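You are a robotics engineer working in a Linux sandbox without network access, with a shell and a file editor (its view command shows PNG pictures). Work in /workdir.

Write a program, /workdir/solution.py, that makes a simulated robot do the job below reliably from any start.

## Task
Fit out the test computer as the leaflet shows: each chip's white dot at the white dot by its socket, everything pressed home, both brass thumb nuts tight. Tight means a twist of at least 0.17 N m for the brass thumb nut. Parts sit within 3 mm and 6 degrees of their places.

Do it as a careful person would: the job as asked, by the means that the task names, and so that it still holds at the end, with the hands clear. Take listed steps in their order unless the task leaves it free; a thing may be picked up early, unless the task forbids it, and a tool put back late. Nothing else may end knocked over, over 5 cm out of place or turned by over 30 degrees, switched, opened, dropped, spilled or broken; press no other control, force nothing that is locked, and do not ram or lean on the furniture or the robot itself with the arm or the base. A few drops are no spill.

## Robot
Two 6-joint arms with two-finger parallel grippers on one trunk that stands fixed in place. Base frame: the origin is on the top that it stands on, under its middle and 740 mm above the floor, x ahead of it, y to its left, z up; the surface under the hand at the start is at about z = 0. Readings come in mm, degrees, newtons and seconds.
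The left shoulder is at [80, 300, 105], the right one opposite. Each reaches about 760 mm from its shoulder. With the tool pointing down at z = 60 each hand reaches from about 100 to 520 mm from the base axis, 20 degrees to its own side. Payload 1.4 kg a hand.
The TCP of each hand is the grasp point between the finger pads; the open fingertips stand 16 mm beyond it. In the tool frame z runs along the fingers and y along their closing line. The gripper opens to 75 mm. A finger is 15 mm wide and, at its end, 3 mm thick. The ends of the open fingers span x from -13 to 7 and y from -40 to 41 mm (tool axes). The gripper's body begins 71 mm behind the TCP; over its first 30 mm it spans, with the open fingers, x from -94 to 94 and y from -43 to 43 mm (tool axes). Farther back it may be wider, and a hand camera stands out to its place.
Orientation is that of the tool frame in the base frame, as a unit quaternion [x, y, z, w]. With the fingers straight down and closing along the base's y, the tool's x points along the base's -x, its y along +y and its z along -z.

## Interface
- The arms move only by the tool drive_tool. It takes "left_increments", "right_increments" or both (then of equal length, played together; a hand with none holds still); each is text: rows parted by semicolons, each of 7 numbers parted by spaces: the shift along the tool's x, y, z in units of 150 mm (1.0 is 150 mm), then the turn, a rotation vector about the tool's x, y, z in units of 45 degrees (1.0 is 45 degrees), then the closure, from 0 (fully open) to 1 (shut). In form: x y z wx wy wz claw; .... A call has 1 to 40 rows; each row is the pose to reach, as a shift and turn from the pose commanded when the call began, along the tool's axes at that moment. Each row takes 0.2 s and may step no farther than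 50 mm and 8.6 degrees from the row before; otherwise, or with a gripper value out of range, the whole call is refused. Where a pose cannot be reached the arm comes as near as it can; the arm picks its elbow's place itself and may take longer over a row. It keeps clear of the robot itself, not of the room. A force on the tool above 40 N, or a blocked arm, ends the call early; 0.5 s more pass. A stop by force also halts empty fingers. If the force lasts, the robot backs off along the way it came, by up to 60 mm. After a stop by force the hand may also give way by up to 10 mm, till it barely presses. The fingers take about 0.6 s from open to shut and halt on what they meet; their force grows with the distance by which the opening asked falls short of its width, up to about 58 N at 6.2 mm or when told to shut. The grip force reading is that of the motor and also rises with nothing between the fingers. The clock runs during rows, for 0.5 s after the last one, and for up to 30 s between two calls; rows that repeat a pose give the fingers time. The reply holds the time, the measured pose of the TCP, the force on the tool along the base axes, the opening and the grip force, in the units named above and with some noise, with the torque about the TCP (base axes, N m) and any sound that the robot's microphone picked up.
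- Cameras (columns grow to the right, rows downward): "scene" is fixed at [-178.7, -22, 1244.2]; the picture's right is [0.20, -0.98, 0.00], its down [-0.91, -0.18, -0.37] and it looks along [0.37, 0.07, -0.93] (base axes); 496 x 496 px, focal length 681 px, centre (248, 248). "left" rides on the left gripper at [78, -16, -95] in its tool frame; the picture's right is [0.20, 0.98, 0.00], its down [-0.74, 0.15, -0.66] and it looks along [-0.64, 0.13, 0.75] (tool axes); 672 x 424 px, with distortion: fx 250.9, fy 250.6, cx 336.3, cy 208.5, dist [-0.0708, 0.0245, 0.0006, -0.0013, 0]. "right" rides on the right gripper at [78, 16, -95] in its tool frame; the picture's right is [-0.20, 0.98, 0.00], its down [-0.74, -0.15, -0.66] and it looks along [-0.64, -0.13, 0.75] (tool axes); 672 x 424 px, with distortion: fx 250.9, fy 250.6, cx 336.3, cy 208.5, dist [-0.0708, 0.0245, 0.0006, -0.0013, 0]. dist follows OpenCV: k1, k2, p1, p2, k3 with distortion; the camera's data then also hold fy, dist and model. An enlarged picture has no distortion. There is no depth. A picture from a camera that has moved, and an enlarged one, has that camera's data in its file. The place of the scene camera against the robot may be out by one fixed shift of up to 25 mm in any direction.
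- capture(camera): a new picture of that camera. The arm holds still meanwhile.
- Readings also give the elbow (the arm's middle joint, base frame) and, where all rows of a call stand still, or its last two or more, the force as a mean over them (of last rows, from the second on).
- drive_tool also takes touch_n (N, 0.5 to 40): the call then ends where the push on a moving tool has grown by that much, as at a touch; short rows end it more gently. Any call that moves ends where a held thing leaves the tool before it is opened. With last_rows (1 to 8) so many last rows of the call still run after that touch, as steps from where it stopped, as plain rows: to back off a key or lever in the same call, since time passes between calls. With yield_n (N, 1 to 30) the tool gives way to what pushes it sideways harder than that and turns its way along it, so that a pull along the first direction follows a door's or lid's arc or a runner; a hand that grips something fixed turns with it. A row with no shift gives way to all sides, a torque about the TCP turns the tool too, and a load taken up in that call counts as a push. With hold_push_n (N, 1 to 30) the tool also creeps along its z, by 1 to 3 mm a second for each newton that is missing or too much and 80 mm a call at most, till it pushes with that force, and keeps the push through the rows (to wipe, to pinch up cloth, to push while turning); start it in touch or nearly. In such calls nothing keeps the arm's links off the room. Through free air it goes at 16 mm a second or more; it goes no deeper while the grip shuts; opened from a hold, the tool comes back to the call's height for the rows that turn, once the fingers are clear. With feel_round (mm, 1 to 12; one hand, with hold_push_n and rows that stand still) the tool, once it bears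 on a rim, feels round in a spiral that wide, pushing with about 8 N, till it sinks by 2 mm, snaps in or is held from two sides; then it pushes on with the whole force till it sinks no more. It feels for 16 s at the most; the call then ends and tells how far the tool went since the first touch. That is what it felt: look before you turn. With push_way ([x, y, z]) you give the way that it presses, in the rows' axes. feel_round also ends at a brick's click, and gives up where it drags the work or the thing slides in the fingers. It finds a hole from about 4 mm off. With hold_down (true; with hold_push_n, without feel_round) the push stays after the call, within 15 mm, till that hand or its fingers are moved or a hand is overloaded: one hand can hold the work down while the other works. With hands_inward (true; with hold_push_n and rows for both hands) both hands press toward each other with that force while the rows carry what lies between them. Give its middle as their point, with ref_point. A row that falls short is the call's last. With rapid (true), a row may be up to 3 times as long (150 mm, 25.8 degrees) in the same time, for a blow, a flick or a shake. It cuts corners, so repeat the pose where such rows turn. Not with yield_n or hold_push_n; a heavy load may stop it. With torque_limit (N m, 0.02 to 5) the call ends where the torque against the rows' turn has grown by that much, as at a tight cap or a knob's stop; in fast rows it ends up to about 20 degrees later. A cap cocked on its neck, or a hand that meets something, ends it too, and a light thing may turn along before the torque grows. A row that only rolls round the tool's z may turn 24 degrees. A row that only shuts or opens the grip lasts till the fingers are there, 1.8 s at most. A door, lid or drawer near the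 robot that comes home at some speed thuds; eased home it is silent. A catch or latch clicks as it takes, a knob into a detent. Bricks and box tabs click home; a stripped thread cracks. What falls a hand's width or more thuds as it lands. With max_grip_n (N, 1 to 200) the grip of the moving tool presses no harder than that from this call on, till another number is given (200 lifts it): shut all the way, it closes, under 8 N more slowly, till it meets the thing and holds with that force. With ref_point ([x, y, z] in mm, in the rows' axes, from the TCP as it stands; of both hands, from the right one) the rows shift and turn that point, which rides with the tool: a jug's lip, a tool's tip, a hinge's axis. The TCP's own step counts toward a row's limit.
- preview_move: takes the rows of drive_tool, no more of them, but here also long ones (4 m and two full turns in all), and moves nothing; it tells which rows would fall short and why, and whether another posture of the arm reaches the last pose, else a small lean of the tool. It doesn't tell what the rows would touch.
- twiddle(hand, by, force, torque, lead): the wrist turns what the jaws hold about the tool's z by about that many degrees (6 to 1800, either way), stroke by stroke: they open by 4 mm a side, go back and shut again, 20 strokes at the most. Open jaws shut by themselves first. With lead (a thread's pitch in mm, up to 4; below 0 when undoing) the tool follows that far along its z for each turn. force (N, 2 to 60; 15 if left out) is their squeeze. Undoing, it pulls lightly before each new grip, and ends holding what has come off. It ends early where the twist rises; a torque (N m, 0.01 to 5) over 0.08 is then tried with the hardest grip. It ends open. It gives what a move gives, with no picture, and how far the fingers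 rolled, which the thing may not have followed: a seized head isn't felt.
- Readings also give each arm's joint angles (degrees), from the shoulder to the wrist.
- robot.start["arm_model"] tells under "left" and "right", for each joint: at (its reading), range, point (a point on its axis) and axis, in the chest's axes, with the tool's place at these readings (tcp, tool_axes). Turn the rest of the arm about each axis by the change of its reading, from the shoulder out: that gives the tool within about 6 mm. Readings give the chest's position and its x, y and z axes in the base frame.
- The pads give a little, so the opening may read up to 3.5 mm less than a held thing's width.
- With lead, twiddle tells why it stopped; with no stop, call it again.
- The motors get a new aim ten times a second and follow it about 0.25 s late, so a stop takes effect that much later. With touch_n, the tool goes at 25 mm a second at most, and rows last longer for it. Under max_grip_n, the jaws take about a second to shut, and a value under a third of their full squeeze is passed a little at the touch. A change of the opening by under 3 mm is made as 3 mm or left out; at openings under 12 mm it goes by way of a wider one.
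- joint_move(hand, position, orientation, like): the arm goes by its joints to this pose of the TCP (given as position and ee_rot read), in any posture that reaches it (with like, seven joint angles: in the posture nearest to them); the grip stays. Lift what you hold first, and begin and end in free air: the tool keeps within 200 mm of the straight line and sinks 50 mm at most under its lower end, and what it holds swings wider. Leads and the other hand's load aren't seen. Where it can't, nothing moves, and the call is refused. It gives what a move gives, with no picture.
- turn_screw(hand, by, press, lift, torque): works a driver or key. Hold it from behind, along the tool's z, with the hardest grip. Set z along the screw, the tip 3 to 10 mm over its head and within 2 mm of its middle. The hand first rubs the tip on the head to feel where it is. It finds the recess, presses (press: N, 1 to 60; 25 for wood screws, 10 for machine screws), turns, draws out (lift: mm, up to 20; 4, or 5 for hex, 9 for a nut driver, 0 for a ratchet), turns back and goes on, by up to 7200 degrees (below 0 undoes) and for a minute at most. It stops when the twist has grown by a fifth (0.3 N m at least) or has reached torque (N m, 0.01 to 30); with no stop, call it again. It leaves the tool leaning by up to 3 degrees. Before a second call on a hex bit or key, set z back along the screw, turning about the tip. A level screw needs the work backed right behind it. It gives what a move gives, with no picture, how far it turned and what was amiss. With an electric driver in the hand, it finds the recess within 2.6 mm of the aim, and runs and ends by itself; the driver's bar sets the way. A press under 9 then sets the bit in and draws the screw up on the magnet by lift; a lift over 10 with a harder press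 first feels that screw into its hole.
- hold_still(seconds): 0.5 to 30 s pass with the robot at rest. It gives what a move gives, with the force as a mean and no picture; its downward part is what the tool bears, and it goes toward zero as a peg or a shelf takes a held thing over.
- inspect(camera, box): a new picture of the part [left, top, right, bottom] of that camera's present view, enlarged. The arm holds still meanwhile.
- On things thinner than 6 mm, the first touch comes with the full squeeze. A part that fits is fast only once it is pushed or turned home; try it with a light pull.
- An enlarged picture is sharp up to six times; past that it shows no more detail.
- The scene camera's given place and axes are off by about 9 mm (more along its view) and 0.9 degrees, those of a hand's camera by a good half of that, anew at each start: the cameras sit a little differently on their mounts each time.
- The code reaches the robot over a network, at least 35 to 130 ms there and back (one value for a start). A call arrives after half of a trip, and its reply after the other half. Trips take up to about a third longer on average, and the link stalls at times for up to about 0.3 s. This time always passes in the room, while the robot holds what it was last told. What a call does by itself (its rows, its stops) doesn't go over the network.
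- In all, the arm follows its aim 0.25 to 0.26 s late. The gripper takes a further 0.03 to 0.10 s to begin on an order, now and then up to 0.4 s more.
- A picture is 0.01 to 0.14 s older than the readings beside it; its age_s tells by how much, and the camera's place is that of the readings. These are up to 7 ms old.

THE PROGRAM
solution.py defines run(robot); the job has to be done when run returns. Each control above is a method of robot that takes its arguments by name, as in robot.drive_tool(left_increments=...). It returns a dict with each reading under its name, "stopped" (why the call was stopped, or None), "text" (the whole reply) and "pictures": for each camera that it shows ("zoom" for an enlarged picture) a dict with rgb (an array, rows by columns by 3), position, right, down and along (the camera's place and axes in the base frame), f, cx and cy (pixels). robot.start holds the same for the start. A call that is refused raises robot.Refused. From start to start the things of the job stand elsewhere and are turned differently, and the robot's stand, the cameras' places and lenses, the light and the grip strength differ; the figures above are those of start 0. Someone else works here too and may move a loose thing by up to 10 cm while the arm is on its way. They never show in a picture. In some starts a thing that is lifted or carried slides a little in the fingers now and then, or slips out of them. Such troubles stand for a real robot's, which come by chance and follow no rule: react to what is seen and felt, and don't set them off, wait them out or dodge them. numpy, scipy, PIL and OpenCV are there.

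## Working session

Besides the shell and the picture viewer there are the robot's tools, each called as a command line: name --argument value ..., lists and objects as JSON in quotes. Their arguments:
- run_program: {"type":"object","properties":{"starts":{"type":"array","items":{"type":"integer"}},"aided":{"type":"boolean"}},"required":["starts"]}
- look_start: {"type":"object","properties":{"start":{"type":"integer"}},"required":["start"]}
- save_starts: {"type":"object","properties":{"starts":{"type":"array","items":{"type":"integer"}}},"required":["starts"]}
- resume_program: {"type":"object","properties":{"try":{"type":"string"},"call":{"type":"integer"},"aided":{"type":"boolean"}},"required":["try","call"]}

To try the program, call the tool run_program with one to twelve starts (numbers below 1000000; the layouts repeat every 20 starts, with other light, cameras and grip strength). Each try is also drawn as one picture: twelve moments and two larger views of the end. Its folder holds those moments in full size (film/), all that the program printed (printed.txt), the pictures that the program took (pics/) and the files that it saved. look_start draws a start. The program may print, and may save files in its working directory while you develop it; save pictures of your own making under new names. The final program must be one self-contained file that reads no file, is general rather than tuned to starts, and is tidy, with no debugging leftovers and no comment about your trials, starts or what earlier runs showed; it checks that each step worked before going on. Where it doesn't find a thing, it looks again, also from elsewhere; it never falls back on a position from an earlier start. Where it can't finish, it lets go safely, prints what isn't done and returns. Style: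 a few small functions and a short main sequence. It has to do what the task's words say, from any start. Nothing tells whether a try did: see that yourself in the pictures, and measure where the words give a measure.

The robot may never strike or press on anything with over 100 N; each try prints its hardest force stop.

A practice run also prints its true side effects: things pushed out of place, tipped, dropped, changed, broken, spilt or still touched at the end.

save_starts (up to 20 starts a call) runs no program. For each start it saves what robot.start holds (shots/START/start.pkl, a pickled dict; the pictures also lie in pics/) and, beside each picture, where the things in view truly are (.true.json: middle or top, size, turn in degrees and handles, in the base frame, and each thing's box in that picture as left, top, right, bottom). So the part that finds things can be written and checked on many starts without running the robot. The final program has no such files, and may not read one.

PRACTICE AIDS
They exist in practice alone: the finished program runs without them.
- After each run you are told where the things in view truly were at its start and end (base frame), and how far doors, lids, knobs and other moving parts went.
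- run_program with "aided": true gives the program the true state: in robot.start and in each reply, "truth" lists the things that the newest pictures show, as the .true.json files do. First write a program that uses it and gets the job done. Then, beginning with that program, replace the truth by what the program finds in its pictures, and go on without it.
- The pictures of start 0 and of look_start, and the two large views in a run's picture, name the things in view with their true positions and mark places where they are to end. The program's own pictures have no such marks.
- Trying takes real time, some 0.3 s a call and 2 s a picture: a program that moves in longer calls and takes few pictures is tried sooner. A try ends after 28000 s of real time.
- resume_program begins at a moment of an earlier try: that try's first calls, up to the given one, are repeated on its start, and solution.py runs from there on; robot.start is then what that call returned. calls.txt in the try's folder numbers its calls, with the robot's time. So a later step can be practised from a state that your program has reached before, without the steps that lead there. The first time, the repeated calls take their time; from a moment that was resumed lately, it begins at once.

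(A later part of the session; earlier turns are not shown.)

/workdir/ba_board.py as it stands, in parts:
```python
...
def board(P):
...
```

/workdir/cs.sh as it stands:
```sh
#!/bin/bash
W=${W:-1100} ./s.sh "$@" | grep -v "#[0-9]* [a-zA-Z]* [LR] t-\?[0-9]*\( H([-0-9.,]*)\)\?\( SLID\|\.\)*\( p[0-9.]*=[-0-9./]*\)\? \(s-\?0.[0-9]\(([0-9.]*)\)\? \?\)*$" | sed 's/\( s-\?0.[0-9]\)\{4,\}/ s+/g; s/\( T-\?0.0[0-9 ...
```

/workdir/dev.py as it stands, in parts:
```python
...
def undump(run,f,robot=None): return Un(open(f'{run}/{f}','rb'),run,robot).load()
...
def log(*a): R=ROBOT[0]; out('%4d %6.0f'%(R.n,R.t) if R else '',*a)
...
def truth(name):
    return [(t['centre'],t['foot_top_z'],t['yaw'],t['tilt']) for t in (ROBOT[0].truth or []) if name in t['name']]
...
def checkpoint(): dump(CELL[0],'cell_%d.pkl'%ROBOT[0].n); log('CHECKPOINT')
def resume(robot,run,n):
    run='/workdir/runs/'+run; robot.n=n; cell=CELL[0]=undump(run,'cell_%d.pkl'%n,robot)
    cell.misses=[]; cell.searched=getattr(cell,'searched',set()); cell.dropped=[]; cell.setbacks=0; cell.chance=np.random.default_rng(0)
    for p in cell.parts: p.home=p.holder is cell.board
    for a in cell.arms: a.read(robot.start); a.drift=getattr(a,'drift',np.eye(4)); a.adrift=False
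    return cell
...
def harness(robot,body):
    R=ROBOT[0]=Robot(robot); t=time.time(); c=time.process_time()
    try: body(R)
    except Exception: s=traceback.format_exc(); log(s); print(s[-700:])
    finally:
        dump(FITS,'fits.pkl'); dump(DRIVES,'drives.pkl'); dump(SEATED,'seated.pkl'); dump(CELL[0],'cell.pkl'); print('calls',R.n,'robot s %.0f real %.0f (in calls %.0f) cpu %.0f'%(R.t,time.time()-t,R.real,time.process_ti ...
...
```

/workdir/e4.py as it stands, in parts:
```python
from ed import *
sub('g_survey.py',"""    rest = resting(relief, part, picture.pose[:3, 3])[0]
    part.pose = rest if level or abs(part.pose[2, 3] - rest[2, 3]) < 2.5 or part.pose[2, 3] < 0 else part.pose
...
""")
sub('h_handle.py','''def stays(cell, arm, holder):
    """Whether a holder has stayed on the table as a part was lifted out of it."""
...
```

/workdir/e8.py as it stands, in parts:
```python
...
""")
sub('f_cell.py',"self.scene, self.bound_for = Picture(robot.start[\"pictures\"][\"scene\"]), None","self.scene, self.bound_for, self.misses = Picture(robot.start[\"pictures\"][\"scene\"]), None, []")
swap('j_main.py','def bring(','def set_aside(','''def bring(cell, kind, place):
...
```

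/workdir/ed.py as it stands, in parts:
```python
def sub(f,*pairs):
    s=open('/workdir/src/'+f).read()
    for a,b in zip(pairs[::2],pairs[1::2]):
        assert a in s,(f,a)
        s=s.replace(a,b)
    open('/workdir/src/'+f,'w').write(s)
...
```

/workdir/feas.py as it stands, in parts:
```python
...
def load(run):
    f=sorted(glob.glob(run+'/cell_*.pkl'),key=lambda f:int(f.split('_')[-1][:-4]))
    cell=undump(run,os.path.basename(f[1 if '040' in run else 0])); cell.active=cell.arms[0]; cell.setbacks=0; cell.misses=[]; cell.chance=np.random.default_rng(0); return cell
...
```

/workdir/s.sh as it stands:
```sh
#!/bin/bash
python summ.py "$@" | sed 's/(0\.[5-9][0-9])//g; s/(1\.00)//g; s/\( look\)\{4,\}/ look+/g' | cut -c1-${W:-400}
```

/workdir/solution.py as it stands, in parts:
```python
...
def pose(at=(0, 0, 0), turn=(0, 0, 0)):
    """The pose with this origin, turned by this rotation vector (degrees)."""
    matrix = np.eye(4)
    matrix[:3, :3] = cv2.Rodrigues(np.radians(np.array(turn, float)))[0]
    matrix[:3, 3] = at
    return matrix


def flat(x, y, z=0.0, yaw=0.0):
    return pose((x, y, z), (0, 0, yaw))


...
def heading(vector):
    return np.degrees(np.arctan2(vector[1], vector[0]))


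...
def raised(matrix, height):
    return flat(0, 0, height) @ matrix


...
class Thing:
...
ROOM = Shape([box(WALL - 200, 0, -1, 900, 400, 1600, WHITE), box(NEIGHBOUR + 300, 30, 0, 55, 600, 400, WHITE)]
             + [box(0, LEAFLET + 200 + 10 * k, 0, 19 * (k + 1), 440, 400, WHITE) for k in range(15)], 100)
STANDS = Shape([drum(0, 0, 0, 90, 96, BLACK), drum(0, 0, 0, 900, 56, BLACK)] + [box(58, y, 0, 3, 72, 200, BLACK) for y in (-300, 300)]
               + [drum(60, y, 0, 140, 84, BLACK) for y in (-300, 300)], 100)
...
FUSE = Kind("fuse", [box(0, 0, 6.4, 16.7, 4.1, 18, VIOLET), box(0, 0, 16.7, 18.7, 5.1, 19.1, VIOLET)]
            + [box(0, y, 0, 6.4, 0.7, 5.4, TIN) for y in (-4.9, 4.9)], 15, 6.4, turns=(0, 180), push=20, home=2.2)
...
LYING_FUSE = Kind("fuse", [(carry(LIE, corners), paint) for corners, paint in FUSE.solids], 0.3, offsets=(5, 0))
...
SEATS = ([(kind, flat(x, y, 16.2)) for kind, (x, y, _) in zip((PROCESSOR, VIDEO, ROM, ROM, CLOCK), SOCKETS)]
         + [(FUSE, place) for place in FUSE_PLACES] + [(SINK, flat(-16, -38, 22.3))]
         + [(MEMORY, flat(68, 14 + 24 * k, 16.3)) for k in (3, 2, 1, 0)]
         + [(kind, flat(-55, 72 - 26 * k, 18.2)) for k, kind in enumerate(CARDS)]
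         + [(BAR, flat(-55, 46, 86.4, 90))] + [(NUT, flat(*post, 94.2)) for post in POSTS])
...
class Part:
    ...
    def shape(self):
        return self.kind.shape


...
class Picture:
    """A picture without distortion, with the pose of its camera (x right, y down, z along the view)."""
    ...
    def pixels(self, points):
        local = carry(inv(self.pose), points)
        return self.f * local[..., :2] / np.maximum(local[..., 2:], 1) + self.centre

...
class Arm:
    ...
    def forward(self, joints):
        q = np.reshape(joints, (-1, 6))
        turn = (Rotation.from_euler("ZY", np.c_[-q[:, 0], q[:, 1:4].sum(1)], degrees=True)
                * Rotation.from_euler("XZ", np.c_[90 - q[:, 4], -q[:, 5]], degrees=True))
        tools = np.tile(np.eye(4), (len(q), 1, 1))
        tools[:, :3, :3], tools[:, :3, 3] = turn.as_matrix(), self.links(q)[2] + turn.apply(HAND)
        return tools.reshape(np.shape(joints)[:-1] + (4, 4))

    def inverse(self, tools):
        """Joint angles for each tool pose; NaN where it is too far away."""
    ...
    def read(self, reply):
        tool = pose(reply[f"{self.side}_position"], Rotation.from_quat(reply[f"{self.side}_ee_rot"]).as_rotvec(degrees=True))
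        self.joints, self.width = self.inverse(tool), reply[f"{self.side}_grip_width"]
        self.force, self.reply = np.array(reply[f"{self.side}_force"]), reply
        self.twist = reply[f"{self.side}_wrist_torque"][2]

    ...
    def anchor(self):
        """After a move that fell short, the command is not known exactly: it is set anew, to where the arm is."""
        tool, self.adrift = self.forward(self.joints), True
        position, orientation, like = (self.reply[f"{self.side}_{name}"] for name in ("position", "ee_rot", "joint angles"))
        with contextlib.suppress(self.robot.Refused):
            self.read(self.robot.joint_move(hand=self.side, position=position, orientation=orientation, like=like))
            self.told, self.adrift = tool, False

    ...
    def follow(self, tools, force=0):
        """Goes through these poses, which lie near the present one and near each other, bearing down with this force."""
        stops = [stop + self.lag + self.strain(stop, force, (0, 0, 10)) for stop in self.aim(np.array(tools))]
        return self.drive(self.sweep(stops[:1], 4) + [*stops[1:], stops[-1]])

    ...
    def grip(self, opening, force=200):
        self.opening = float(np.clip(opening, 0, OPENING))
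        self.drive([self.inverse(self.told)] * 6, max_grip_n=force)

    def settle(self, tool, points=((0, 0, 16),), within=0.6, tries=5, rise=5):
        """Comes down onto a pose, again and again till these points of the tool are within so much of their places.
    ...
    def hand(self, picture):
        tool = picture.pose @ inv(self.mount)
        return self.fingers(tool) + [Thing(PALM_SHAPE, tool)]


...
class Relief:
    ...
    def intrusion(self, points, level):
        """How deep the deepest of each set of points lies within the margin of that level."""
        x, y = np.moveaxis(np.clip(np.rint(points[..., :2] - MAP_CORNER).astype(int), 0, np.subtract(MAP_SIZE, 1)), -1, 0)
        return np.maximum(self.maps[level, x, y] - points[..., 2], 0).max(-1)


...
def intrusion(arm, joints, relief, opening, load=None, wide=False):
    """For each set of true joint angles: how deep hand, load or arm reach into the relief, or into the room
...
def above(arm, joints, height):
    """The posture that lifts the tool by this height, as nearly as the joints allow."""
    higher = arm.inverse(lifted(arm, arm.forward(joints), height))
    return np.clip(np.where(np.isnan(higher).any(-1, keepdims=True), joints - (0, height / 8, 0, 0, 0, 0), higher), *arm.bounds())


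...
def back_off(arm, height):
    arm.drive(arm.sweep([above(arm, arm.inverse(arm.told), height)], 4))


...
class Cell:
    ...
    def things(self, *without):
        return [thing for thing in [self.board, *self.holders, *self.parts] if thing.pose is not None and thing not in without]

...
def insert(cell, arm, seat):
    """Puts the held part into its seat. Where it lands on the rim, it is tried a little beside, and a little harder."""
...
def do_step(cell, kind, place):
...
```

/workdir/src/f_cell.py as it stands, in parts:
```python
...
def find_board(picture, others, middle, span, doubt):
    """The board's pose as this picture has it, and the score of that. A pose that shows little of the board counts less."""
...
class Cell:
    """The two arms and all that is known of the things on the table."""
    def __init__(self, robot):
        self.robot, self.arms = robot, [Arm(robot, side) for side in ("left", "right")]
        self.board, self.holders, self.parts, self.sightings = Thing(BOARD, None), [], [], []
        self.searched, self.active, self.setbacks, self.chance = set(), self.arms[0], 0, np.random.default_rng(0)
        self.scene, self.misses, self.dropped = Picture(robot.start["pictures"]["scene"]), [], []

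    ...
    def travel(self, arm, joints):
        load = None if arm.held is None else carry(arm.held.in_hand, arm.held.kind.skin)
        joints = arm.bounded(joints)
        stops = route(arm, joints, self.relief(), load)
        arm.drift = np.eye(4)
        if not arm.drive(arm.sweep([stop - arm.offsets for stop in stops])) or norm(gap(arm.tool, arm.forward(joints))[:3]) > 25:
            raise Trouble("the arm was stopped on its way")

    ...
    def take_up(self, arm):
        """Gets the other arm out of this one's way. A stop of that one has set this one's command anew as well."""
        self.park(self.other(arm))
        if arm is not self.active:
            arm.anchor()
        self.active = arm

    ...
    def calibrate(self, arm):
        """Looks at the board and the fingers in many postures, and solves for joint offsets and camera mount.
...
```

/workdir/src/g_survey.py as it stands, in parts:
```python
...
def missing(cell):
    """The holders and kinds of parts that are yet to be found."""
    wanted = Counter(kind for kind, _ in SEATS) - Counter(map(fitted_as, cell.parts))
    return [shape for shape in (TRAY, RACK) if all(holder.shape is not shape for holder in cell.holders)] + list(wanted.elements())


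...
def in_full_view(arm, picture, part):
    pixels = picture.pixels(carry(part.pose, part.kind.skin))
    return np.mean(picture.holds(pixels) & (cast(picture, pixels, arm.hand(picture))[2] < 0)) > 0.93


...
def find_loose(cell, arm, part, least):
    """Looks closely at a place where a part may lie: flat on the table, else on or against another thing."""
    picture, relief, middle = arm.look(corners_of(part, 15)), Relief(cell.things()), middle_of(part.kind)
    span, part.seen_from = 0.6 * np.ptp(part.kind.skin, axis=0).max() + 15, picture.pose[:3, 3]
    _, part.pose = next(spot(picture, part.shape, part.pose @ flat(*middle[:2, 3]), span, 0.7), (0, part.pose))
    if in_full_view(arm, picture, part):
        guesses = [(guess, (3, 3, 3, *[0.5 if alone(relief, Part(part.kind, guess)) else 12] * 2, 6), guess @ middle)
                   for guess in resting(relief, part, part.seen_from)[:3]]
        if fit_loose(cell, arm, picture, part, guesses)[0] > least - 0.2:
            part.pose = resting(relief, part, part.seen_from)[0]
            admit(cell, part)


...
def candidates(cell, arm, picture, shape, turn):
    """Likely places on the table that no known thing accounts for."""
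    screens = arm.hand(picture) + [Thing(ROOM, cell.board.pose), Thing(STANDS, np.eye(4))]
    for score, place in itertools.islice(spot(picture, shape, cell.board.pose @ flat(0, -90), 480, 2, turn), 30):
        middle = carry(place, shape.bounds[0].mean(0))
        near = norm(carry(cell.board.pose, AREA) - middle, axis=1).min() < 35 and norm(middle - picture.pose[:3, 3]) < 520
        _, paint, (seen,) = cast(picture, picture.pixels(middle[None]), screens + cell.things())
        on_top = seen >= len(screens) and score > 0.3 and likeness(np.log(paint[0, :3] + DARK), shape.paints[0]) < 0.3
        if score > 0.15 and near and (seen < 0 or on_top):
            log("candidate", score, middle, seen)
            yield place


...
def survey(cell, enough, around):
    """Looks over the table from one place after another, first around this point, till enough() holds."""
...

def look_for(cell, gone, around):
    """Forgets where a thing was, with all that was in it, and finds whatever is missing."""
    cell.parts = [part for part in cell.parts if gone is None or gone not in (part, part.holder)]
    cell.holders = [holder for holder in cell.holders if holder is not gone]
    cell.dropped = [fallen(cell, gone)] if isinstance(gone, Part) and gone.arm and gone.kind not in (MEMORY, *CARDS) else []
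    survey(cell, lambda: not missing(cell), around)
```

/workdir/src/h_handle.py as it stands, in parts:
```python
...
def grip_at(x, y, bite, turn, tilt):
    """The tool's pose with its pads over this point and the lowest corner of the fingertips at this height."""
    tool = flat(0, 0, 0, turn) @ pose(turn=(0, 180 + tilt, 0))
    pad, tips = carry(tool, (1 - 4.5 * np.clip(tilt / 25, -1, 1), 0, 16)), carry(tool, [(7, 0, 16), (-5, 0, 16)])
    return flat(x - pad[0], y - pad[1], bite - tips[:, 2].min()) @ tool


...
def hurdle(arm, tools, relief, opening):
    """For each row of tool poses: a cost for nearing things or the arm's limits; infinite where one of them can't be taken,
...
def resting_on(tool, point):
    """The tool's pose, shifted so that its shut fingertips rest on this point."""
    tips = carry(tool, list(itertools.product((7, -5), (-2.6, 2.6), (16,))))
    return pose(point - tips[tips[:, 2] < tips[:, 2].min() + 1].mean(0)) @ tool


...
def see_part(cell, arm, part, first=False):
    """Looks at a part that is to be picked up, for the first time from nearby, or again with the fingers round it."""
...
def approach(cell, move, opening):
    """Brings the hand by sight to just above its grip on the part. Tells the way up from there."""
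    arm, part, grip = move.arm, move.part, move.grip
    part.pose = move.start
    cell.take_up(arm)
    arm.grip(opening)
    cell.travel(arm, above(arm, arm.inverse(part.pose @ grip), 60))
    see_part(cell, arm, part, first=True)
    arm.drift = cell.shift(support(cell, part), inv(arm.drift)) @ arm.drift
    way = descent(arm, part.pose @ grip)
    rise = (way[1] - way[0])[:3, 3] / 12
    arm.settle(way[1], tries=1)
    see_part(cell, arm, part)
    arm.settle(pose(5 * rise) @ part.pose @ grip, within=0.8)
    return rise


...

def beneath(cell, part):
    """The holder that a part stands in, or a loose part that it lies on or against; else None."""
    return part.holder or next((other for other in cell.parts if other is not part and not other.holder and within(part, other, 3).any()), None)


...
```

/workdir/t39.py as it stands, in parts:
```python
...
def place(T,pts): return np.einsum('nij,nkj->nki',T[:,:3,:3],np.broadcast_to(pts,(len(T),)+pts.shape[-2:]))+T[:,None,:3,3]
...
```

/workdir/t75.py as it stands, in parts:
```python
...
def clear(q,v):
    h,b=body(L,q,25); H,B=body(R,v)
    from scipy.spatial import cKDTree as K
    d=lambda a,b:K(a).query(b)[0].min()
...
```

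View /workdir/v/a.png

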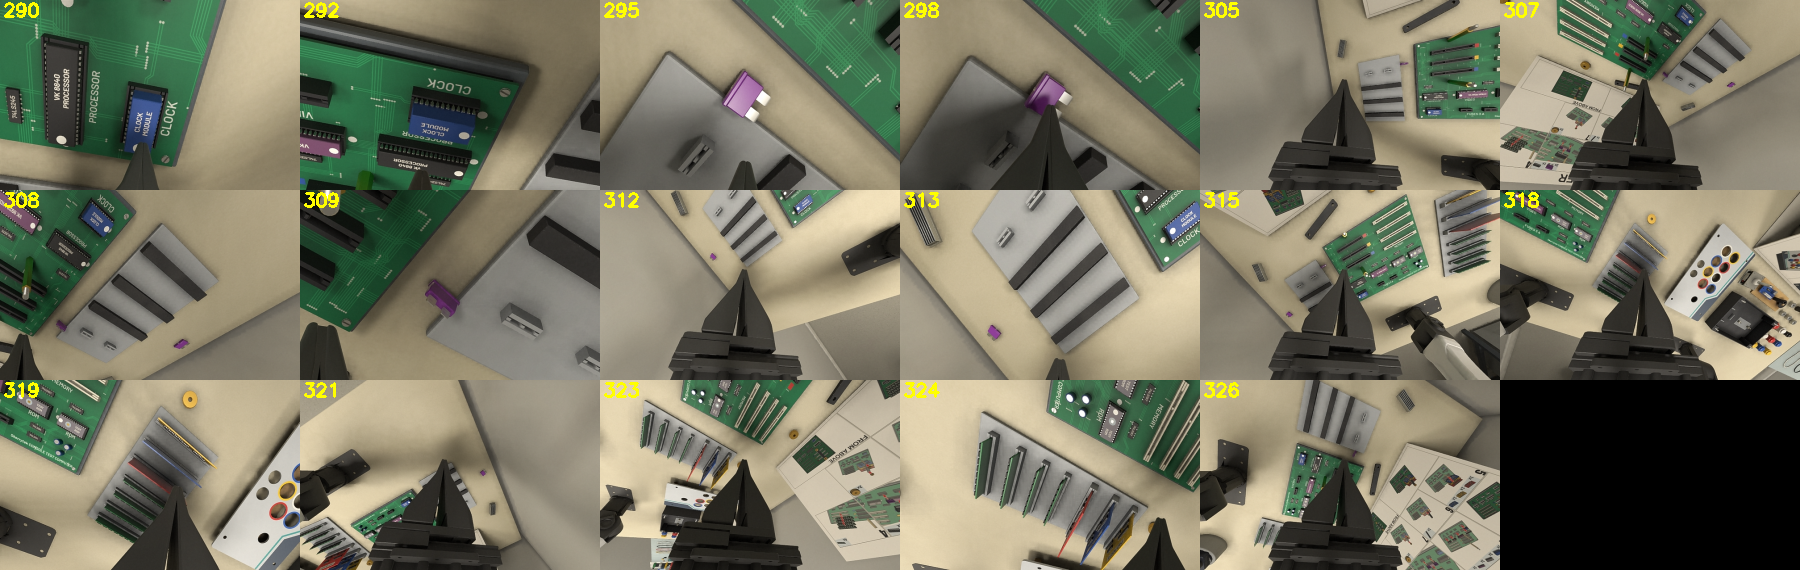

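```bash
cd /workdir && cp -r src old/src_082 && cat ed.py && grep -n "log(" src/g_survey.py src/h_handle.py | cut -c1-170 && python - <<'E'
from ed import *
sub('f_cell.py','''self.scene, self.misses, self.dropped = Picture(robot.start["pictures"]["scene"]), [], []''','''self.scene, self.misses, self.dropped, self.glimpses = Picture(robot.start["pictures"]["scene"]), [], [], []''')
sub('g_survey.py','''    if in_full_view(arm, picture, part):
        guesses = [(guess, (3, 3, 3,''','''    if in_full_view(arm, picture, part):
        cell.glimpses += [(part.seen_from, part.pose @ middle)] * (part.kind is LYING_FUSE)
        guesses = [(guess, (3, 3, 3,''')
sub('g_survey.py','''def look_for(cell, gone, around):''','''def glimpsed(cell):
    """Where a thing of a fuse's colour has been seen again and again without being made out, and the way across it; else None."""
    if len(cell.glimpses) < 3:
        return None
    eyes, places = (np.array(column) for column in zip(*cell.glimpses))
    rays, heights = places[:, :3, 3] - eyes, np.arange(3, 30)[:, None, None]
    spots = eyes + rays / rays[:, 2:] * (heights - eyes[:, 2:])
    votes = np.exp(-(norm(spots[:, :, None] - spots[:, None], axis=3) / 6) ** 2 - (heights / 100) ** 2)
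    level, best = np.unravel_index(votes.sum(2).argmax(), votes.shape[:2])
    weights = votes[level, best]
    if weights.sum() < 2.1:
        return None
    yaw = np.angle(weights @ (places[:, 0, 0] + 1j * places[:, 1, 0]) ** 2, deg=True) / 2
    return flat(*np.average(spots[level], 0, weights), yaw)


def look_for(cell, gone, around):''')
sub('g_survey.py','''    survey(cell, lambda: not missing(cell), around)
''','''    if FUSE in missing(cell) and glimpsed(cell) is not None:
        topple(cell, glimpsed(cell))
    survey(cell, lambda: not missing(cell), around)
''')
sub('h_handle.py','''    see_part(cell, arm, part, first=True)
''','''    see_part(cell, arm, part, first=True)
    cell.glimpses.clear()
''')
sub('h_handle.py','''def beneath(cell, part):''','''def topple(cell, place):
    """Strokes across a place with the shut fingertips, to lay down a fuse that stands there on its head or its side."""
    relief, point, options = cell.relief(), np.r_[place[:2, 3], max(place[2, 3] + 3, 9)], []
    cell.glimpses.clear()
    turns = np.array(list(itertools.product(range(0, 360, 30), (0, -20, 20, -38))))
    tools = np.array([resting_on(grip_at(0, 0, 0, *turn), point) for turn in turns])
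    for arm, skew in itertools.product(cell.arms, range(0, 360, 30)):
        along = flat(0, 0, 0, skew + heading(place[:, 0]))[:3, 0]
        ways = np.array([pose(along * reach) for reach in np.linspace(-22, 12, 12)]) @ tools[:, None]
        costs = hurdle(arm, raised(ways[:, ::3], -2), relief, 4) + abs(turns[:, 1]) / 10 + 6 * abs(np.sin(np.radians(skew)))
        landing = relief.intrusion(((point + 15 * along) * (1, 1, 0))[None], 2) / 4
        options.append((costs.min() + landing + 3 * cell.chance.random(), arm, ways[costs.argmin()]))
    cost, arm, way = min(options, key=lambda option: option[0])
    log('TOPPLE', arm.side, round(cost, 1), place[:3, 3], heading(place[:, 0]), way[0, :3, 3], way[-1, :3, 3], truth('fuse'))
    if cost < np.inf:
        cell.take_up(arm)
        arm.grip(0)
        cell.travel(arm, above(arm, arm.inverse(way[0]), 30))
        arm.settle(way[0], tries=2)
        arm.follow(way)
        back_off(arm, 40)


def beneath(cell, part):''')
E
sed -i "s/cell.misses=\[\]; cell.searched/cell.misses=[]; cell.glimpses=[]; cell.searched/" dev.py
cat > old/sol_201.py <<'E'
import sys; sys.path.insert(0,'/workdir')
from dev import *
def body(robot):
    now=robot.start; robot.start=pickle.load(open('/workdir/shots/201/start.pkl','rb'))
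    cell=Cell(robot)
    for a in cell.arms: a.read(now); a.told=a.forward(a.joints); a.opening=max(a.width,0); a.anchor()
    a=cell.arms[0]; back_off(a,80)
    score, cell.board.pose = find_board(cell.scene, [], (300, 100), 450, (10, 10, 0.3, 0.1, 0.1, 4))
    for arm in cell.arms: cell.calibrate(arm)
    cell.take_up(a)
    cell.parts=[Part(k,cell.board.pose@p,cell.board,home=True) for k,p in SEATS[:5]]
    survey(cell, lambda: not missing(cell), cell.board.pose[:3, 3]); checkpoint()
    log('GL',[(e,p[:3,3],heading(p[:,0])) for e,p in cell.glimpses],glimpsed(cell))
    try:
        look_for(cell,next((p for p in cell.parts if p.kind is LYING_FUSE and abs(p.pose[1,3]-482)<30),None),np.array([373,482,0.]))
        log('AFTER',truth('fuse'),[(p.pose[:3,3],p.seen_from) for p in cell.parts if p.kind is LYING_FUSE])
        checkpoint()
    except Trouble as e: print('stopped',e); log('STOPPED',e)
def run(robot): harness(robot,body)
E
cp old/sol_201.py solution.py; python -c "import core"; ls shots | tr '\n' ' '; cat core.py
```

```text
def sub(f,*pairs):
    s=open('/workdir/src/'+f).read()
    for a,b in zip(pairs[::2],pairs[1::2]):
        assert a in s,(f,a)
        s=s.replace(a,b)
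    open('/workdir/src/'+f,'w').write(s)
def swap(f,start,end,new):
    s=open('/workdir/src/'+f).read(); a=s.index(start); b=s.index(end,a) if end else len(s)
    open('/workdir/src/'+f,'w').write(s[:a]+new+s[b:])
src/g_survey.py:45:        log("FOUND", part.kind.name, "stock" if part.holder else "loose", gap(np.eye(4), inv(part.holder.pose) @ part.pose if part.holder else part.pos
src/g_survey.py:84:            log("score", part.kind.name, found.score, found.count)
src/g_survey.py:102:    log("score", part.kind.name, [round(way[0], 2) for way in ways], gap(np.eye(4), part.pose))
src/g_survey.py:136:        log("DROPPED", part.kind.name)
src/g_survey.py:143:    log("CONFIRMED", part.kind.name, level, gap(np.eye(4), part.pose))
src/g_survey.py:153:        on_top = seen >= len(screens) and score > 0.3 and likeness(np.log(paint[0, :3] + DARK), shape.paints[0]) < 0.3
src/g_survey.py:155:            log("candidate", score, middle, seen)
src/g_survey.py:229:            log("LOOKOUT", arm.side, joints)
src/h_handle.py:263:        log("SLID", firm.score, slid.score)
src/h_handle.py:281:    log("SHOWN", held.score, hand.score, gap(inv(pads) @ part.pose, inv(pads) @ held.motion @ part.pose))
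src/h_handle.py:312:    log("dragged", gap(tools[-1], arm.tool), arm.force, truth(move.part.kind.name.split()[-1]))
src/h_handle.py:339:        log("touched", height, gap(np.eye(4), inv(arm.tool) @ part.pose @ grip), arm.force)
src/h_handle.py:360:    log("gripped", gap(between_pads(part.kind, inv(arm.tool) @ part.pose), inv(grip)), arm.width)
0 1 10 11 12 13 14 15 16 17 18 19 2 20 21 22 23 24 25 26 27 28 29 3 30 31 32 33 34 35 36 37 38 39 4 5 6 7 8 9 import glob,os,sys
exec(compile(''.join(open(f).read() for f in sorted(glob.glob('/workdir/src/[a-z]_*.py'))),'/workdir/all.py','exec'))
import pickle,json,time
np.set_printoptions(precision=2,suppress=True,linewidth=200)
def loadpic(f):
    p=json.load(open(f[:-4]+'.json')); p['rgb']=cv2.imread(f)[...,::-1].copy(); return mkpic(p)
def mkpic(p):
    p=dict(p)
    if 'dist' in p:
        K=np.array([[p['f'],0,p['cx']-.5],[0,p['fy'],p['cy']-.5],[0,0,1]]);K2=K.copy();K2[1,1]=p['f']
        p['rgb']=cv2.undistort(p['rgb'],K,np.array(p['dist']),None,K2)
    return Picture(p)
def overlay(pic,things,others=[],s=1,crop=False,im=None):
    if im is None: im=cv2.resize(pic.rgb[...,::-1],None,fx=s,fy=s,interpolation=cv2.INTER_CUBIC)
    e=visible_edges(pic,things,others,1500)
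    if len(e.points):
        px,n,off,st=edge_evidence(pic,e,e.points,e.tangents,1)
        for (u,v),g in zip(px,st.max(1)):
            u,v=int((u+.5)*s),int((v+.5)*s); im[v:v+1+(s>1),u:u+1+(s>1)]=(0,255,255) if g>0.2 else (0,0,255)
        if crop:
            a=np.maximum((px.min(0)-25)*s,0).astype(int);b=((px.max(0)+25)*s).astype(int); im=im[a[1]:b[1],a[0]:b[0]]
    return im
def sheet(ims,cols,f='/workdir/v/a.png',size=None):
    if size: ims=[cv2.resize(i,None,fx=min(size[0]/i.shape[1],size[1]/i.shape[0]),fy=min(size[0]/i.shape[1],size[1]/i.shape[0]),interpolation=cv2.INTER_AREA) for i in ims]
    H=max(i.shape[0] for i in ims);W=max(i.shape[1] for i in ims)
    M=np.zeros((-(-len(ims)//cols)*H,cols*W,3),np.uint8)
    for k,i in enumerate(ims):
        r,c=divmod(k,cols); M[r*H:r*H+i.shape[0],c*W:c*W+i.shape[1]]=i
    cv2.imwrite(f,M)
def label(im,t):
    im=np.ascontiguousarray(im); cv2.putText(im,t,(3,14),0,0.5,(0,0,0),3); cv2.putText(im,t,(3,14),0,0.5,(255,255,255),1); return im
def out(*a): print(*a,file=open('log.txt','a'))
```

save_starts --starts '[201]'

```text
shots/201: start.pkl, pics/000_scene.true.json, pics/000_right.true.json, pics/000_left.true.json
```

```bash
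cd /workdir && ls runs/080_start161/*.pkl | tr '\n' ' ' && cat > t106.py <<'E'
from dev import *
import core
run='runs/080_start161'; f=sorted(glob.glob(run+'/cell_*.pkl'),key=lambda f:int(f.split('_')[-1][:-4]))[5]
cell=undump(run,os.path.basename(f)); cell.parts=[p for p in cell.parts if p.kind is not LYING_FUSE]
core.__dict__['log']=print; core.__dict__['truth']=lambda n:None
rng=np.random.default_rng(0); P=np.array([373,482,9.]); cell.glimpses=[]
for e in ([300,400,200],[450,450,230],[380,600,220]):
    e=np.array(e,float); q=e+(P-e)*(e[2]-2.5)/(e[2]-9); cell.glimpses.append((e,flat(*q,rng.normal()*10+180*rng.integers(2))))
g=glimpsed(cell); print(g[:3,3],heading(g[:,0]))
class Stop(Exception): pass
def tu(arm): raise Stop
cell.take_up=tu; t=time.time()
try: topple(cell,g)
except Stop: print(time.time()-t)
E
python t106.py
```

```text
runs/080_start161/cell.pkl runs/080_start161/cell_105.pkl runs/080_start161/cell_1109.pkl runs/080_start161/cell_137.pkl runs/080_start161/cell_167.pkl runs/080_start161/cell_198.pkl runs/080_start161/cell_231.pkl runs/080_start161/cell_266.pkl runs/080_start161/cell_406.pkl runs/080_start161/cell_506.pkl runs/080_start161/cell_549.pkl runs/080_start161/cell_589.pkl runs/080_start161/cell_624.pkl runs/080_start161/cell_659.pkl runs/080_start161/cell_696.pkl runs/080_start161/cell_731.pkl runs/080_start161/cell_766.pkl runs/080_start161/cell_805.pkl runs/080_start161/cell_843.pkl runs/080_start161/cell_978.pkl runs/080_start161/drives.pkl runs/080_start161/fits.pkl runs/080_start161/seated.pkl [373. 482.   9.] 2.9013334916102025
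TOPPLE left 3.1 [373. 482.   9.] 2.9013334916102025 [394.47 483.98  28.  ] [360.52 482.26  28.  ] None
0.31478428840637207
```

resume_program --try "runs/082_start201" --call 263 --aided true

```text
start 201: the program ran to its end; ended at 684 s after 139 calls; force stops 1, the hardest at 40 N; side effects: none; picture: runs/084_start201/film.png
truly, at the start (base frame, mm): card clamp bar middle [478.0, 422.0, 4.0], turned 16.0 degrees; processor chip middle [226.0, 520.0, 16.0], turned -89.0 degrees; video chip middle [315.0, 562.0, 16.0], turned 91.0 degrees; test rom chip middle [225.0, 594.0, 16.0], turned 91.0 degrees; test rom chip middle [270.0, 588.0, 16.0], turned -89.0 degrees; clock chip middle [271.0, 520.0, 18.0], turned -89.0 degrees; heat sink middle [453.0, 664.0, 6.0], turned -21.0 degrees; blade fuse middle [290.0, 693.0, 3.0], turned 10.0 degrees; blade fuse middle [359.0, 486.0, 6.0], turned 92.0 degrees; memory module middle [157.0, 103.0, 20.0], turned -97.0 degrees; memory module middle [185.0, 100.0, 20.0], turned -97.0 degrees; memory module middle [212.0, 97.0, 20.0], turned -97.0 degrees; memory module middle [240.0, 94.0, 20.0], turned -97.0 degrees; blue plug-in card middle [309.0, 86.0, 41.0], turned -97.0 degrees; yellow plug-in card middle [343.0, 82.0, 41.0], turned -97.0 degrees; red plug-in card middle [276.0, 90.0, 41.0], turned -97.0 degrees
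truly, at the end (base frame, mm): card clamp bar middle [478.0, 422.0, 4.0], turned 16.0 degrees; processor chip middle [277.0, 418.0, 20.0], turned -90.0 degrees; video chip middle [277.0, 346.0, 20.0], turned -90.0 degrees; test rom chip middle [277.0, 284.0, 20.0], turned -90.0 degrees; test rom chip middle [277.0, 233.0, 20.0], turned -90.0 degrees; clock chip middle [237.0, 422.0, 23.0], turned -90.0 degrees; heat sink middle [453.0, 664.0, 6.0], turned -21.0 degrees; blade fuse middle [290.0, 693.0, 3.0], turned 10.0 degrees; blade fuse middle [373.0, 482.0, 12.0], turned 87.0 degrees; memory module middle [157.0, 103.0, 20.0], turned -97.0 degrees; memory module middle [185.0, 100.0, 20.0], turned -97.0 degrees; memory module middle [212.0, 97.0, 20.0], turned -97.0 degrees; memory module middle [240.0, 94.0, 20.0], turned -97.0 degrees; blue plug-in card middle [309.0, 86.0, 41.0], turned -97.0 degrees; yellow plug-in card middle [343.0, 82.0, 41.0], turned -97.0 degrees; red plug-in card middle [276.0, 90.0, 41.0], turned -97.0 degrees
calls 139 robot s 684 real 112 (in calls 79) cpu 34
```

```bash
cd /workdir && grep -n "fuse\|GL\|TOPPLE\|AFTER\|STOPPED\|CHECK\|LOOKOUT\|candidate" runs/084_start201/log.txt | grep -v "fit#" | cut -c1-330 | tail -70
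```

```text
32:  61    573 LOOKOUT left [ 0  0 90 83 90  0]
34:  62    573 candidate 0.23691356 [275.14 553.73   3.  ] -1
36:  63    573 candidate 0.26281735 [287.14 553.84   3.  ] -1
39:  65    573 candidate 0.31623745 [464.33 427.49   3.9 ] 5
40:  66    573 candidate 0.20448764 [447.77 487.34   3.9 ] -1
41:  67    573 candidate 0.18361916 [313.44  94.07   3.9 ] -1
44:  68    573 candidate 0.3312322 [454.08 453.4    4.3 ] -1
47:  69    573 candidate 0.19983488 [472.64 393.57   4.3 ] -1
48:  70    573 candidate 0.19549479 [444.05 671.31   4.3 ] -1
52:  71    573 candidate 0.516542 [391.23 116.8    8.85] -1
56:  72    573 candidate 0.47327223 [463.73 277.48   8.85] -1
60:  73    573 candidate 0.37642008 [371.54  82.61   8.85] -1
61:  73    573 candidate 0.32145783 [367.71 492.59   2.25] -1
64:  74    573 score fuse [np.float64(0.22), np.float64(0.17)] [ 366.29  491.48    3.91  -17.12   17.85 -172.48]
65:  74    573 candidate 0.17509553 [281.85 691.8    2.25] -1
66:  76    580 LOOKOUT left [20  0 90 83 90 50]
71:  78    580 candidate 0.22825524 [323.42  96.16   3.9 ] -1
74:  79    580 candidate 0.2414952 [365.7  494.57   2.25] -1
77:  80    580 score fuse [np.float64(0.21), np.float64(0.19)] [ 363.35  491.14    4.21  -19.65    5.73 -167.16]
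78:  81    586 LOOKOUT left [ -20    0   90   83  110 -100]
84:  84    586 candidate 0.153143 [365.75 488.57   2.25] -1
87:  85    586 score fuse [np.float64(0.25), np.float64(0.14)] [355.66 488.97   7.99 -12.45  39.02 -18.59]
88:  86    594 LOOKOUT left [  0   0  90  83  90 100]
93:  88    594 candidate 0.23786725 [468.36 423.53   3.9 ] -1
96:  89    594 candidate 0.18653561 [195.09 130.96   3.9 ] -1
97:  91    599 LOOKOUT left [ 20 -15 120  83  70  50]
99:  92    599 candidate 0.21398647 [245.44  93.43   3.  ] -1
111:  94    599 candidate 0.19857177 [ 71.95 465.83   3.9 ] -1
114:  96    606 LOOKOUT left [   0    0   90   83  110 -100]
116:  97    606 candidate 0.4395698 [468.34 425.53   3.9 ] -1
120:  98    606 candidate 0.16395 [363.75 488.56   2.25] -1
123:  99    606 score fuse [np.float64(0.2), np.float64(0.14)] [363.63 487.84   4.55   1.42  -8.65  -3.69]
124: 100    613 LOOKOUT left [ 20   0  90  83  70 100]
139: 103    618 LOOKOUT left [ -40    0   90   83  110 -100]
142: 105    618 candidate 0.5934984 [277.83 693.76   2.25] -1
145: 106    618 score fuse [np.float64(0.48), np.float64(0.52)] [279.84 689.87  -1.61   0.08  -0.1  100.43]
146: 106    618 FOUND fuse loose [279.45 689.42  -0.11   0.08  -0.1  100.43]
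147: 106    618 candidate 0.30102825 [365.75 488.57   2.25] -1
152: 107    618 score fuse [np.float64(0.27), np.float64(0.26)] [362.39 491.21   2.33  -0.34  17.35 -17.85]
153: 108    627 LOOKOUT left [-60   0  90  83  90 100]
158: 111    627 score fuse [np.float64(0.63), np.float64(0.27)] [280.08 688.85  -0.72  -0.03   0.04 100.76]
159: 111    627 CONFIRMED fuse True [280.15 688.54  -0.22  -0.03   0.04 100.76]
160: 112    633 LOOKOUT left [ 0 25 60 83 90  0]
165: 114    633 candidate 0.19707127 [363.71 492.56   2.25] -1
168: 115    633 score fuse [np.float64(0.16), np.float64(0.15)] [352.67 486.42   4.39  11.36 -10.1   23.85]
169: 116    639 LOOKOUT left [-100    0   90   83   90   50]
171: 118    644 LOOKOUT left [40  0 90 83 90 50]
180: 121    647 LOOKOUT left [ 60 -15 120  83  70  50]
182: 123    654 LOOKOUT left [-60  25  60  83  70 100]
184: 124    654 candidate 0.15002696 [363.75 488.56   2.25] -1
189: 125    654 score fuse [np.float64(0.18), np.float64(0.1)] [353.05 495.04   0.11   5.44  13.3  -25.69]
190: 126    660 LOOKOUT left [ 40   0  90  83  70 100]
192: 128    666 LOOKOUT left [-80   0  90  83 110   0]
194: 130    670 LOOKOUT left [-20 -15 120  83  70  50]
196: 132    677 LOOKOUT left [  40    0   90   83  110 -100]
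198: 134    681 LOOKOUT left [ -60    0   90   83  110 -100]
200: 135    681 candidate 0.50430536 [273.77 699.72   2.25] 22
203: 136    681 score fuse [np.float64(0.6), np.float64(0.75)] [275.32 693.84   2.43   6.24  -2.13 100.67]
204: 136    681 FOUND fuse loose [274.45 693.51   3.93   6.24  -2.13 100.67]
205: 137    684 LOOKOUT left [ -40   35   60   83  110 -100]
211: 139    684 score fuse [np.float64(0.88), np.float64(0.38)] [279.61 691.97   0.57  -0.02  -0.05 100.76]
212: 139    684 CONFIRMED fuse False [279.92 691.89   4.07  -0.02  -0.05 100.76]
213: 139    684 CHECKPOINT
214: 139    684 GL [(array([220.34, 290.24, 270.49]), array([366.22, 491.78,   2.25]), np.float64(-171.6868731570594)), (array([224.77, 136.51, 275.15]), array([365.64, 494.45,   2.25]), np.float64(-169.46465093483718)), (array([284.78, 527.4 , 329.69]), array([365.  , 487.51,   2.25]), np.float64(-22.797984268170524)), (array([
218: 139    684 AFTER [([290.0, 693.0, 3.0], [0.0, 5.0], 10.0, 90), ([373.0, 482.0, 12.0], [0.0, 24.0], 87.0, 160)] [(array([280.15, 688.54,  -0.22]), None), (array([279.92, 691.89,   4.07]), None)]
219: 139    684 CHECKPOINT
```

```bash
cd /workdir && sed -n 214,217p runs/084_start201/log.txt | sed 's/array//g;s/np.float64//g'; grep -n "board\|BOARD" runs/084_start201/log.txt | sed -n '1,24p' | cut -c1-140
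```

```text
 139    684 GL [(([220.34, 290.24, 270.49]), ([366.22, 491.78,   2.25]), (-171.6868731570594)), (([224.77, 136.51, 275.15]), ([365.64, 494.45,   2.25]), (-169.46465093483718)), (([284.78, 527.4 , 329.69]), ([365.  , 487.51,   2.25]), (-22.797984268170524)), (([349.46, 437.57, 329.99]), ([363.89, 488.57,   2.25]), (-22.797984268170524)), (([193.65, 591.93, 330.63]), ([277.95, 693.68,   2.25]), (-80.5757620459483)), (([193.65, 591.93, 330.63]), ([365.41, 487.32,   2.25]), (-20.5757620459483)), (([338.68, 292.43, 257.22]), ([363.85, 492.57,   2.25]), (21.646460176273905)), (([388.46, 593.74, 333.57]), ([363.45, 488.03,   2.25]), (-31.6868731570594)), (([ 86.03, 621.68, 330.81]), ([274.71, 699.08,   2.25]), (-80.5757620459483))] [[  0.99   0.15   0.   363.49]
 [ -0.15   0.99   0.   488.5 ]
 [  0.     0.     1.     7.  ]
 [  0.     0.     0.     1.  ]]
1:   3    466    fit#0 find_board BOARD 0.36 n=368 [ 4.6  2.9  0.   0.  -0.  -1.8] 0.3s
2:   3    466    fit#1 find_board BOARD 0.06 n=345 [-9.9  3.  -0.  -0.  -0.   2.3] 0.3s
3:   3    466    fit#2 find_board BOARD 0.10 n=382 [-9.1 10.4 -0.  -0.  -0.   1.9] 0.3s
4:   6    472    fit#3 find_board BOARD 0.76 n=697 [-3.4 -1.4 10.9 -0.5 -1.9 -1.3] 0.1s
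5:   6    472    fit#4 sight_board BOARD 0.75 n=686 [ 0.  -0.   0.2  0.  -0.  -0. ] 0.1s
7:  11    484    fit#6 sight_board BOARD 0.83 n=622 [  4.  -10.3   6.9  -0.5  -3.3  -0.4] 0.1s
9:  15    490    fit#8 sight_board BOARD 0.82 n=642 [-2.6  1.9 -1.1  0.4 -0.   0.2] 0.1s
11:  19    498    fit#10 sight_board BOARD 0.90 n=784 [-3.4 -0.1  0.2 -0.3  0.6 -0.1] 0.1s
13:  22    502    fit#12 sight_board BOARD 0.86 n=758 [ 0.5  2.6 -0.1  0.2  0.1  0.3] 0.1s
14:  24    506    fit#13 sight_board BOARD 0.80 n=669 [ 1.8 -2.  -0.7 -0.6 -0.2 -0.1] 0.1s
15:  26    510    fit#14 sight_board BOARD 0.93 n=751 [-1.5 -0.8  0.1 -0.   0.4 -0.1] 0.1s
16:  28    514    fit#15 sight_board BOARD 0.79 n=581 [-2.8 -2.   0.5 -0.1  0.4 -0. ] 0.1s
17:  30    520    fit#16 sight_board BOARD 0.81 n=705 [-1.5  0.5  0.1  0.1  0.1 -0.3] 0.1s
18:  35    532    fit#17 find_board BOARD 0.76 n=712 [-0.1  0.2  7.4  1.4 -2.   0.3] 0.1s
19:  35    532    fit#18 sight_board BOARD 0.77 n=716 [-0.  -0.   0.1  0.  -0.  -0. ] 0.1s
21:  39    539    fit#20 sight_board BOARD 0.87 n=722 [ 2.2 -2.8  1.2 -0.1 -0.4 -0.5] 0.1s
23:  43    544    fit#22 sight_board BOARD 0.91 n=699 [ 0.9 -0.8  0.6 -0.4 -0.1 -0. ] 0.1s
25:  47    550    fit#24 sight_board BOARD 0.81 n=683 [-1.7  1.6  1.   0.2  0.3  0.1] 0.1s
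27:  50    553    fit#26 sight_board BOARD 0.84 n=722 [-0.4 -0.6  0.5 -0.3  0.2  0.1] 0.1s
28:  52    556    fit#27 sight_board BOARD 0.87 n=599 [ 1.  -2.1 -1.3 -0.2 -0.1 -0.1] 0.1s
29:  54    559    fit#28 sight_board BOARD 0.83 n=762 [-2.9  1.7 -0.4  0.2  0.4  0.3] 0.1s
30:  56    562    fit#29 sight_board BOARD 0.88 n=626 [ 2.5 -2.7 -1.  -0.4 -0.2 -0.1] 0.1s
31:  58    564    fit#30 sight_board BOARD 0.93 n=790 [-2.7  1.3  0.3 -0.1  0.2  0.3] 0.1s
33:  62    573    fit#31 search BOARD 0.90 n=642 [ 0.8 -0.1 -0.8 -0.2 -0.   0.2] 0.1s
```

```bash
cd /workdir && python - <<'E'
from ed import *
sub('g_survey.py','''    screens = arm.hand(picture) + [Thing(ROOM, cell.board.pose), Thing(STANDS, np.eye(4))]
''','''    screens = arm.hand(picture) + [Thing(ROOM, cell.board.pose), Thing(STANDS, np.eye(4))]
    screens += [part for part in cell.parts if part.shape is shape]
''','''picture.pixels(middle[None]), screens + cell.things())''','''picture.pixels(middle[None]), screens + cell.things(*screens))''')
E
python - <<'E'
s=open('/workdir/old/sol_201.py').read()
s=s.replace("""        checkpoint()
    except""","""        checkpoint()
        for k in (5,6): log('STEP',k,'fuse'); do_step(cell,*SEATS[k]); checkpoint()
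    except""")
open('/workdir/old/sol_201.py','w').write(s)
E
cp old/sol_201.py solution.py; python -c "import core"; grep -n "def candidates" -A14 src/g_survey.py
```

```text
147:def candidates(cell, arm, picture, shape, turn):
148-    """Likely places on the table that no known thing accounts for."""
149-    screens = arm.hand(picture) + [Thing(ROOM, cell.board.pose), Thing(STANDS, np.eye(4))]
150-    screens += [part for part in cell.parts if part.shape is shape]
151-    for score, place in itertools.islice(spot(picture, shape, cell.board.pose @ flat(0, -90), 480, 2, turn), 30):
152-        middle = carry(place, shape.bounds[0].mean(0))
153-        near = norm(carry(cell.board.pose, AREA) - middle, axis=1).min() < 35 and norm(middle - picture.pose[:3, 3]) < 520
154-        _, paint, (seen,) = cast(picture, picture.pixels(middle[None]), screens + cell.things(*screens))
155-        on_top = seen >= len(screens) and score > 0.3 and likeness(np.log(paint[0, :3] + DARK), shape.paints[0]) < 0.3
156-        if score > 0.15 and near and (seen < 0 or on_top):
157-            log("candidate", score, middle, seen)
158-            yield place
159-
160-
161-def unsure(cell):
```

resume_program --try "runs/082_start201" --call 263 --aided true

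```text
start 201: the program ran to its end; ended at 1148 s after 376 calls; force stops 0; side effects: none; picture: runs/085_start201/film.png
truly, at the start (base frame, mm): card clamp bar middle [478.0, 422.0, 4.0], turned 16.0 degrees; processor chip middle [226.0, 520.0, 16.0], turned -89.0 degrees; video chip middle [315.0, 562.0, 16.0], turned 91.0 degrees; test rom chip middle [225.0, 594.0, 16.0], turned 91.0 degrees; test rom chip middle [270.0, 588.0, 16.0], turned -89.0 degrees; clock chip middle [271.0, 520.0, 18.0], turned -89.0 degrees; heat sink middle [453.0, 664.0, 6.0], turned -21.0 degrees; blade fuse middle [290.0, 693.0, 3.0], turned 10.0 degrees; blade fuse middle [359.0, 486.0, 6.0], turned 92.0 degrees; memory module middle [157.0, 103.0, 20.0], turned -97.0 degrees; memory module middle [185.0, 100.0, 20.0], turned -97.0 degrees; memory module middle [212.0, 97.0, 20.0], turned -97.0 degrees; memory module middle [240.0, 94.0, 20.0], turned -97.0 degrees; blue plug-in card middle [309.0, 86.0, 41.0], turned -97.0 degrees; yellow plug-in card middle [343.0, 82.0, 41.0], turned -97.0 degrees; red plug-in card middle [276.0, 90.0, 41.0], turned -97.0 degrees
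truly, at the end (base frame, mm): card clamp bar middle [478.0, 422.0, 4.0], turned 16.0 degrees; processor chip middle [277.0, 418.0, 20.0], turned -90.0 degrees; video chip middle [277.0, 346.0, 20.0], turned -90.0 degrees; test rom chip middle [277.0, 284.0, 20.0], turned -90.0 degrees; test rom chip middle [277.0, 233.0, 20.0], turned -90.0 degrees; clock chip middle [237.0, 422.0, 23.0], turned -90.0 degrees; heat sink middle [453.0, 664.0, 6.0], turned -21.0 degrees; blade fuse middle [239.0, 356.0, 26.0], turned 90.0 degrees; blade fuse middle [239.0, 314.0, 26.0], turned -90.0 degrees; memory module middle [157.0, 103.0, 20.0], turned -97.0 degrees; memory module middle [185.0, 100.0, 20.0], turned -97.0 degrees; memory module middle [212.0, 97.0, 20.0], turned -97.0 degrees; memory module middle [240.0, 94.0, 20.0], turned -97.0 degrees; blue plug-in card middle [309.0, 86.0, 41.0], turned -97.0 degrees; yellow plug-in card middle [343.0, 82.0, 41.0], turned -97.0 degrees; red plug-in card middle [276.0, 90.0, 41.0], turned -97.0 degrees
calls 376 robot s 1148 real 336 (in calls 275) cpu 63
```

```bash
cd /workdir && grep -n "TOPPLE\|AFTER\|STOPPED\|CHECK\|FOUND fuse\|CONFIRMED fuse\|REPLY" runs/085_start201/log.txt | sed 's/array//g;s/np.float64//g' | cut -c1-300; W=600 ./cs.sh '085_*'
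```

```text
132:  98    614 FOUND fuse loose [279.12 688.16  -0.24   0.5   -0.18 101.42]
139: 102    621 CONFIRMED fuse True [278.93 689.12  -0.1    0.09  -0.08 100.54]
190: 137    695 CHECKPOINT
195: 137    695 TOPPLE left 6.0 [363.8  488.56   5.  ] 1.071467466146385 [344.05 500.07  25.  ] [373.81 483.62  25.  ] [([290.0, 693.0, 3.0], [0.0, 5.0], 10.0, 90), ([373.0, 482.0, 12.0], [0.0, 24.0], 87.0, 160)]
203: 147    716 FOUND fuse loose [369.22 487.39   4.05  -0.72  18.02  -0.71]
211: 150    724 CONFIRMED fuse False [368.72 486.61  -0.14   0.17   0.03   0.1 ]
212: 150    724 AFTER [([290.0, 693.0, 3.0], [0.0, 5.0], 10.0, 90), ([387.0, 483.0, 3.0], [0.0, 5.0], 89.0, 90)] [(([278.93, 689.12,  -0.1 ]), None), (([368.72, 486.61,  -0.14]), None)]
213: 150    724 CHECKPOINT
373: 282    968 CHECKPOINT
490: 376   1148 CHECKPOINT
== 085_start201
150 #5 fuse L(relay) t-38 D(2.0,4.6) D(0.3,0.3) L t-0 D(2.3,1.5) D(0.3,0.3) H(0.2,-0.4,4.3) stood-101 H(0.9,-1.7,5.3) stood-46 H(1.1,0.2,2.7) stood-3 H(0.0,-0.1,-0.2).. p20=-0.2/4.9 s0.3 L t-0 H(-1.7,-0.8,-2.4)... p20=0.6/5.6 s0.0
282 #6 fuse L(relay) t-15 D(-0.2,0.3) L t-0 D(2.7,1.4) D(-0.0,0.3) H(-0.1,-0.3,3.3) stood-100 H(0.2,-0.9,4.8) stood-45 H(1.4,-0.4,2.4) stood-2 H(0.1,-0.2,-0.3).. p20=-0.0/5.3 s0.0
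```

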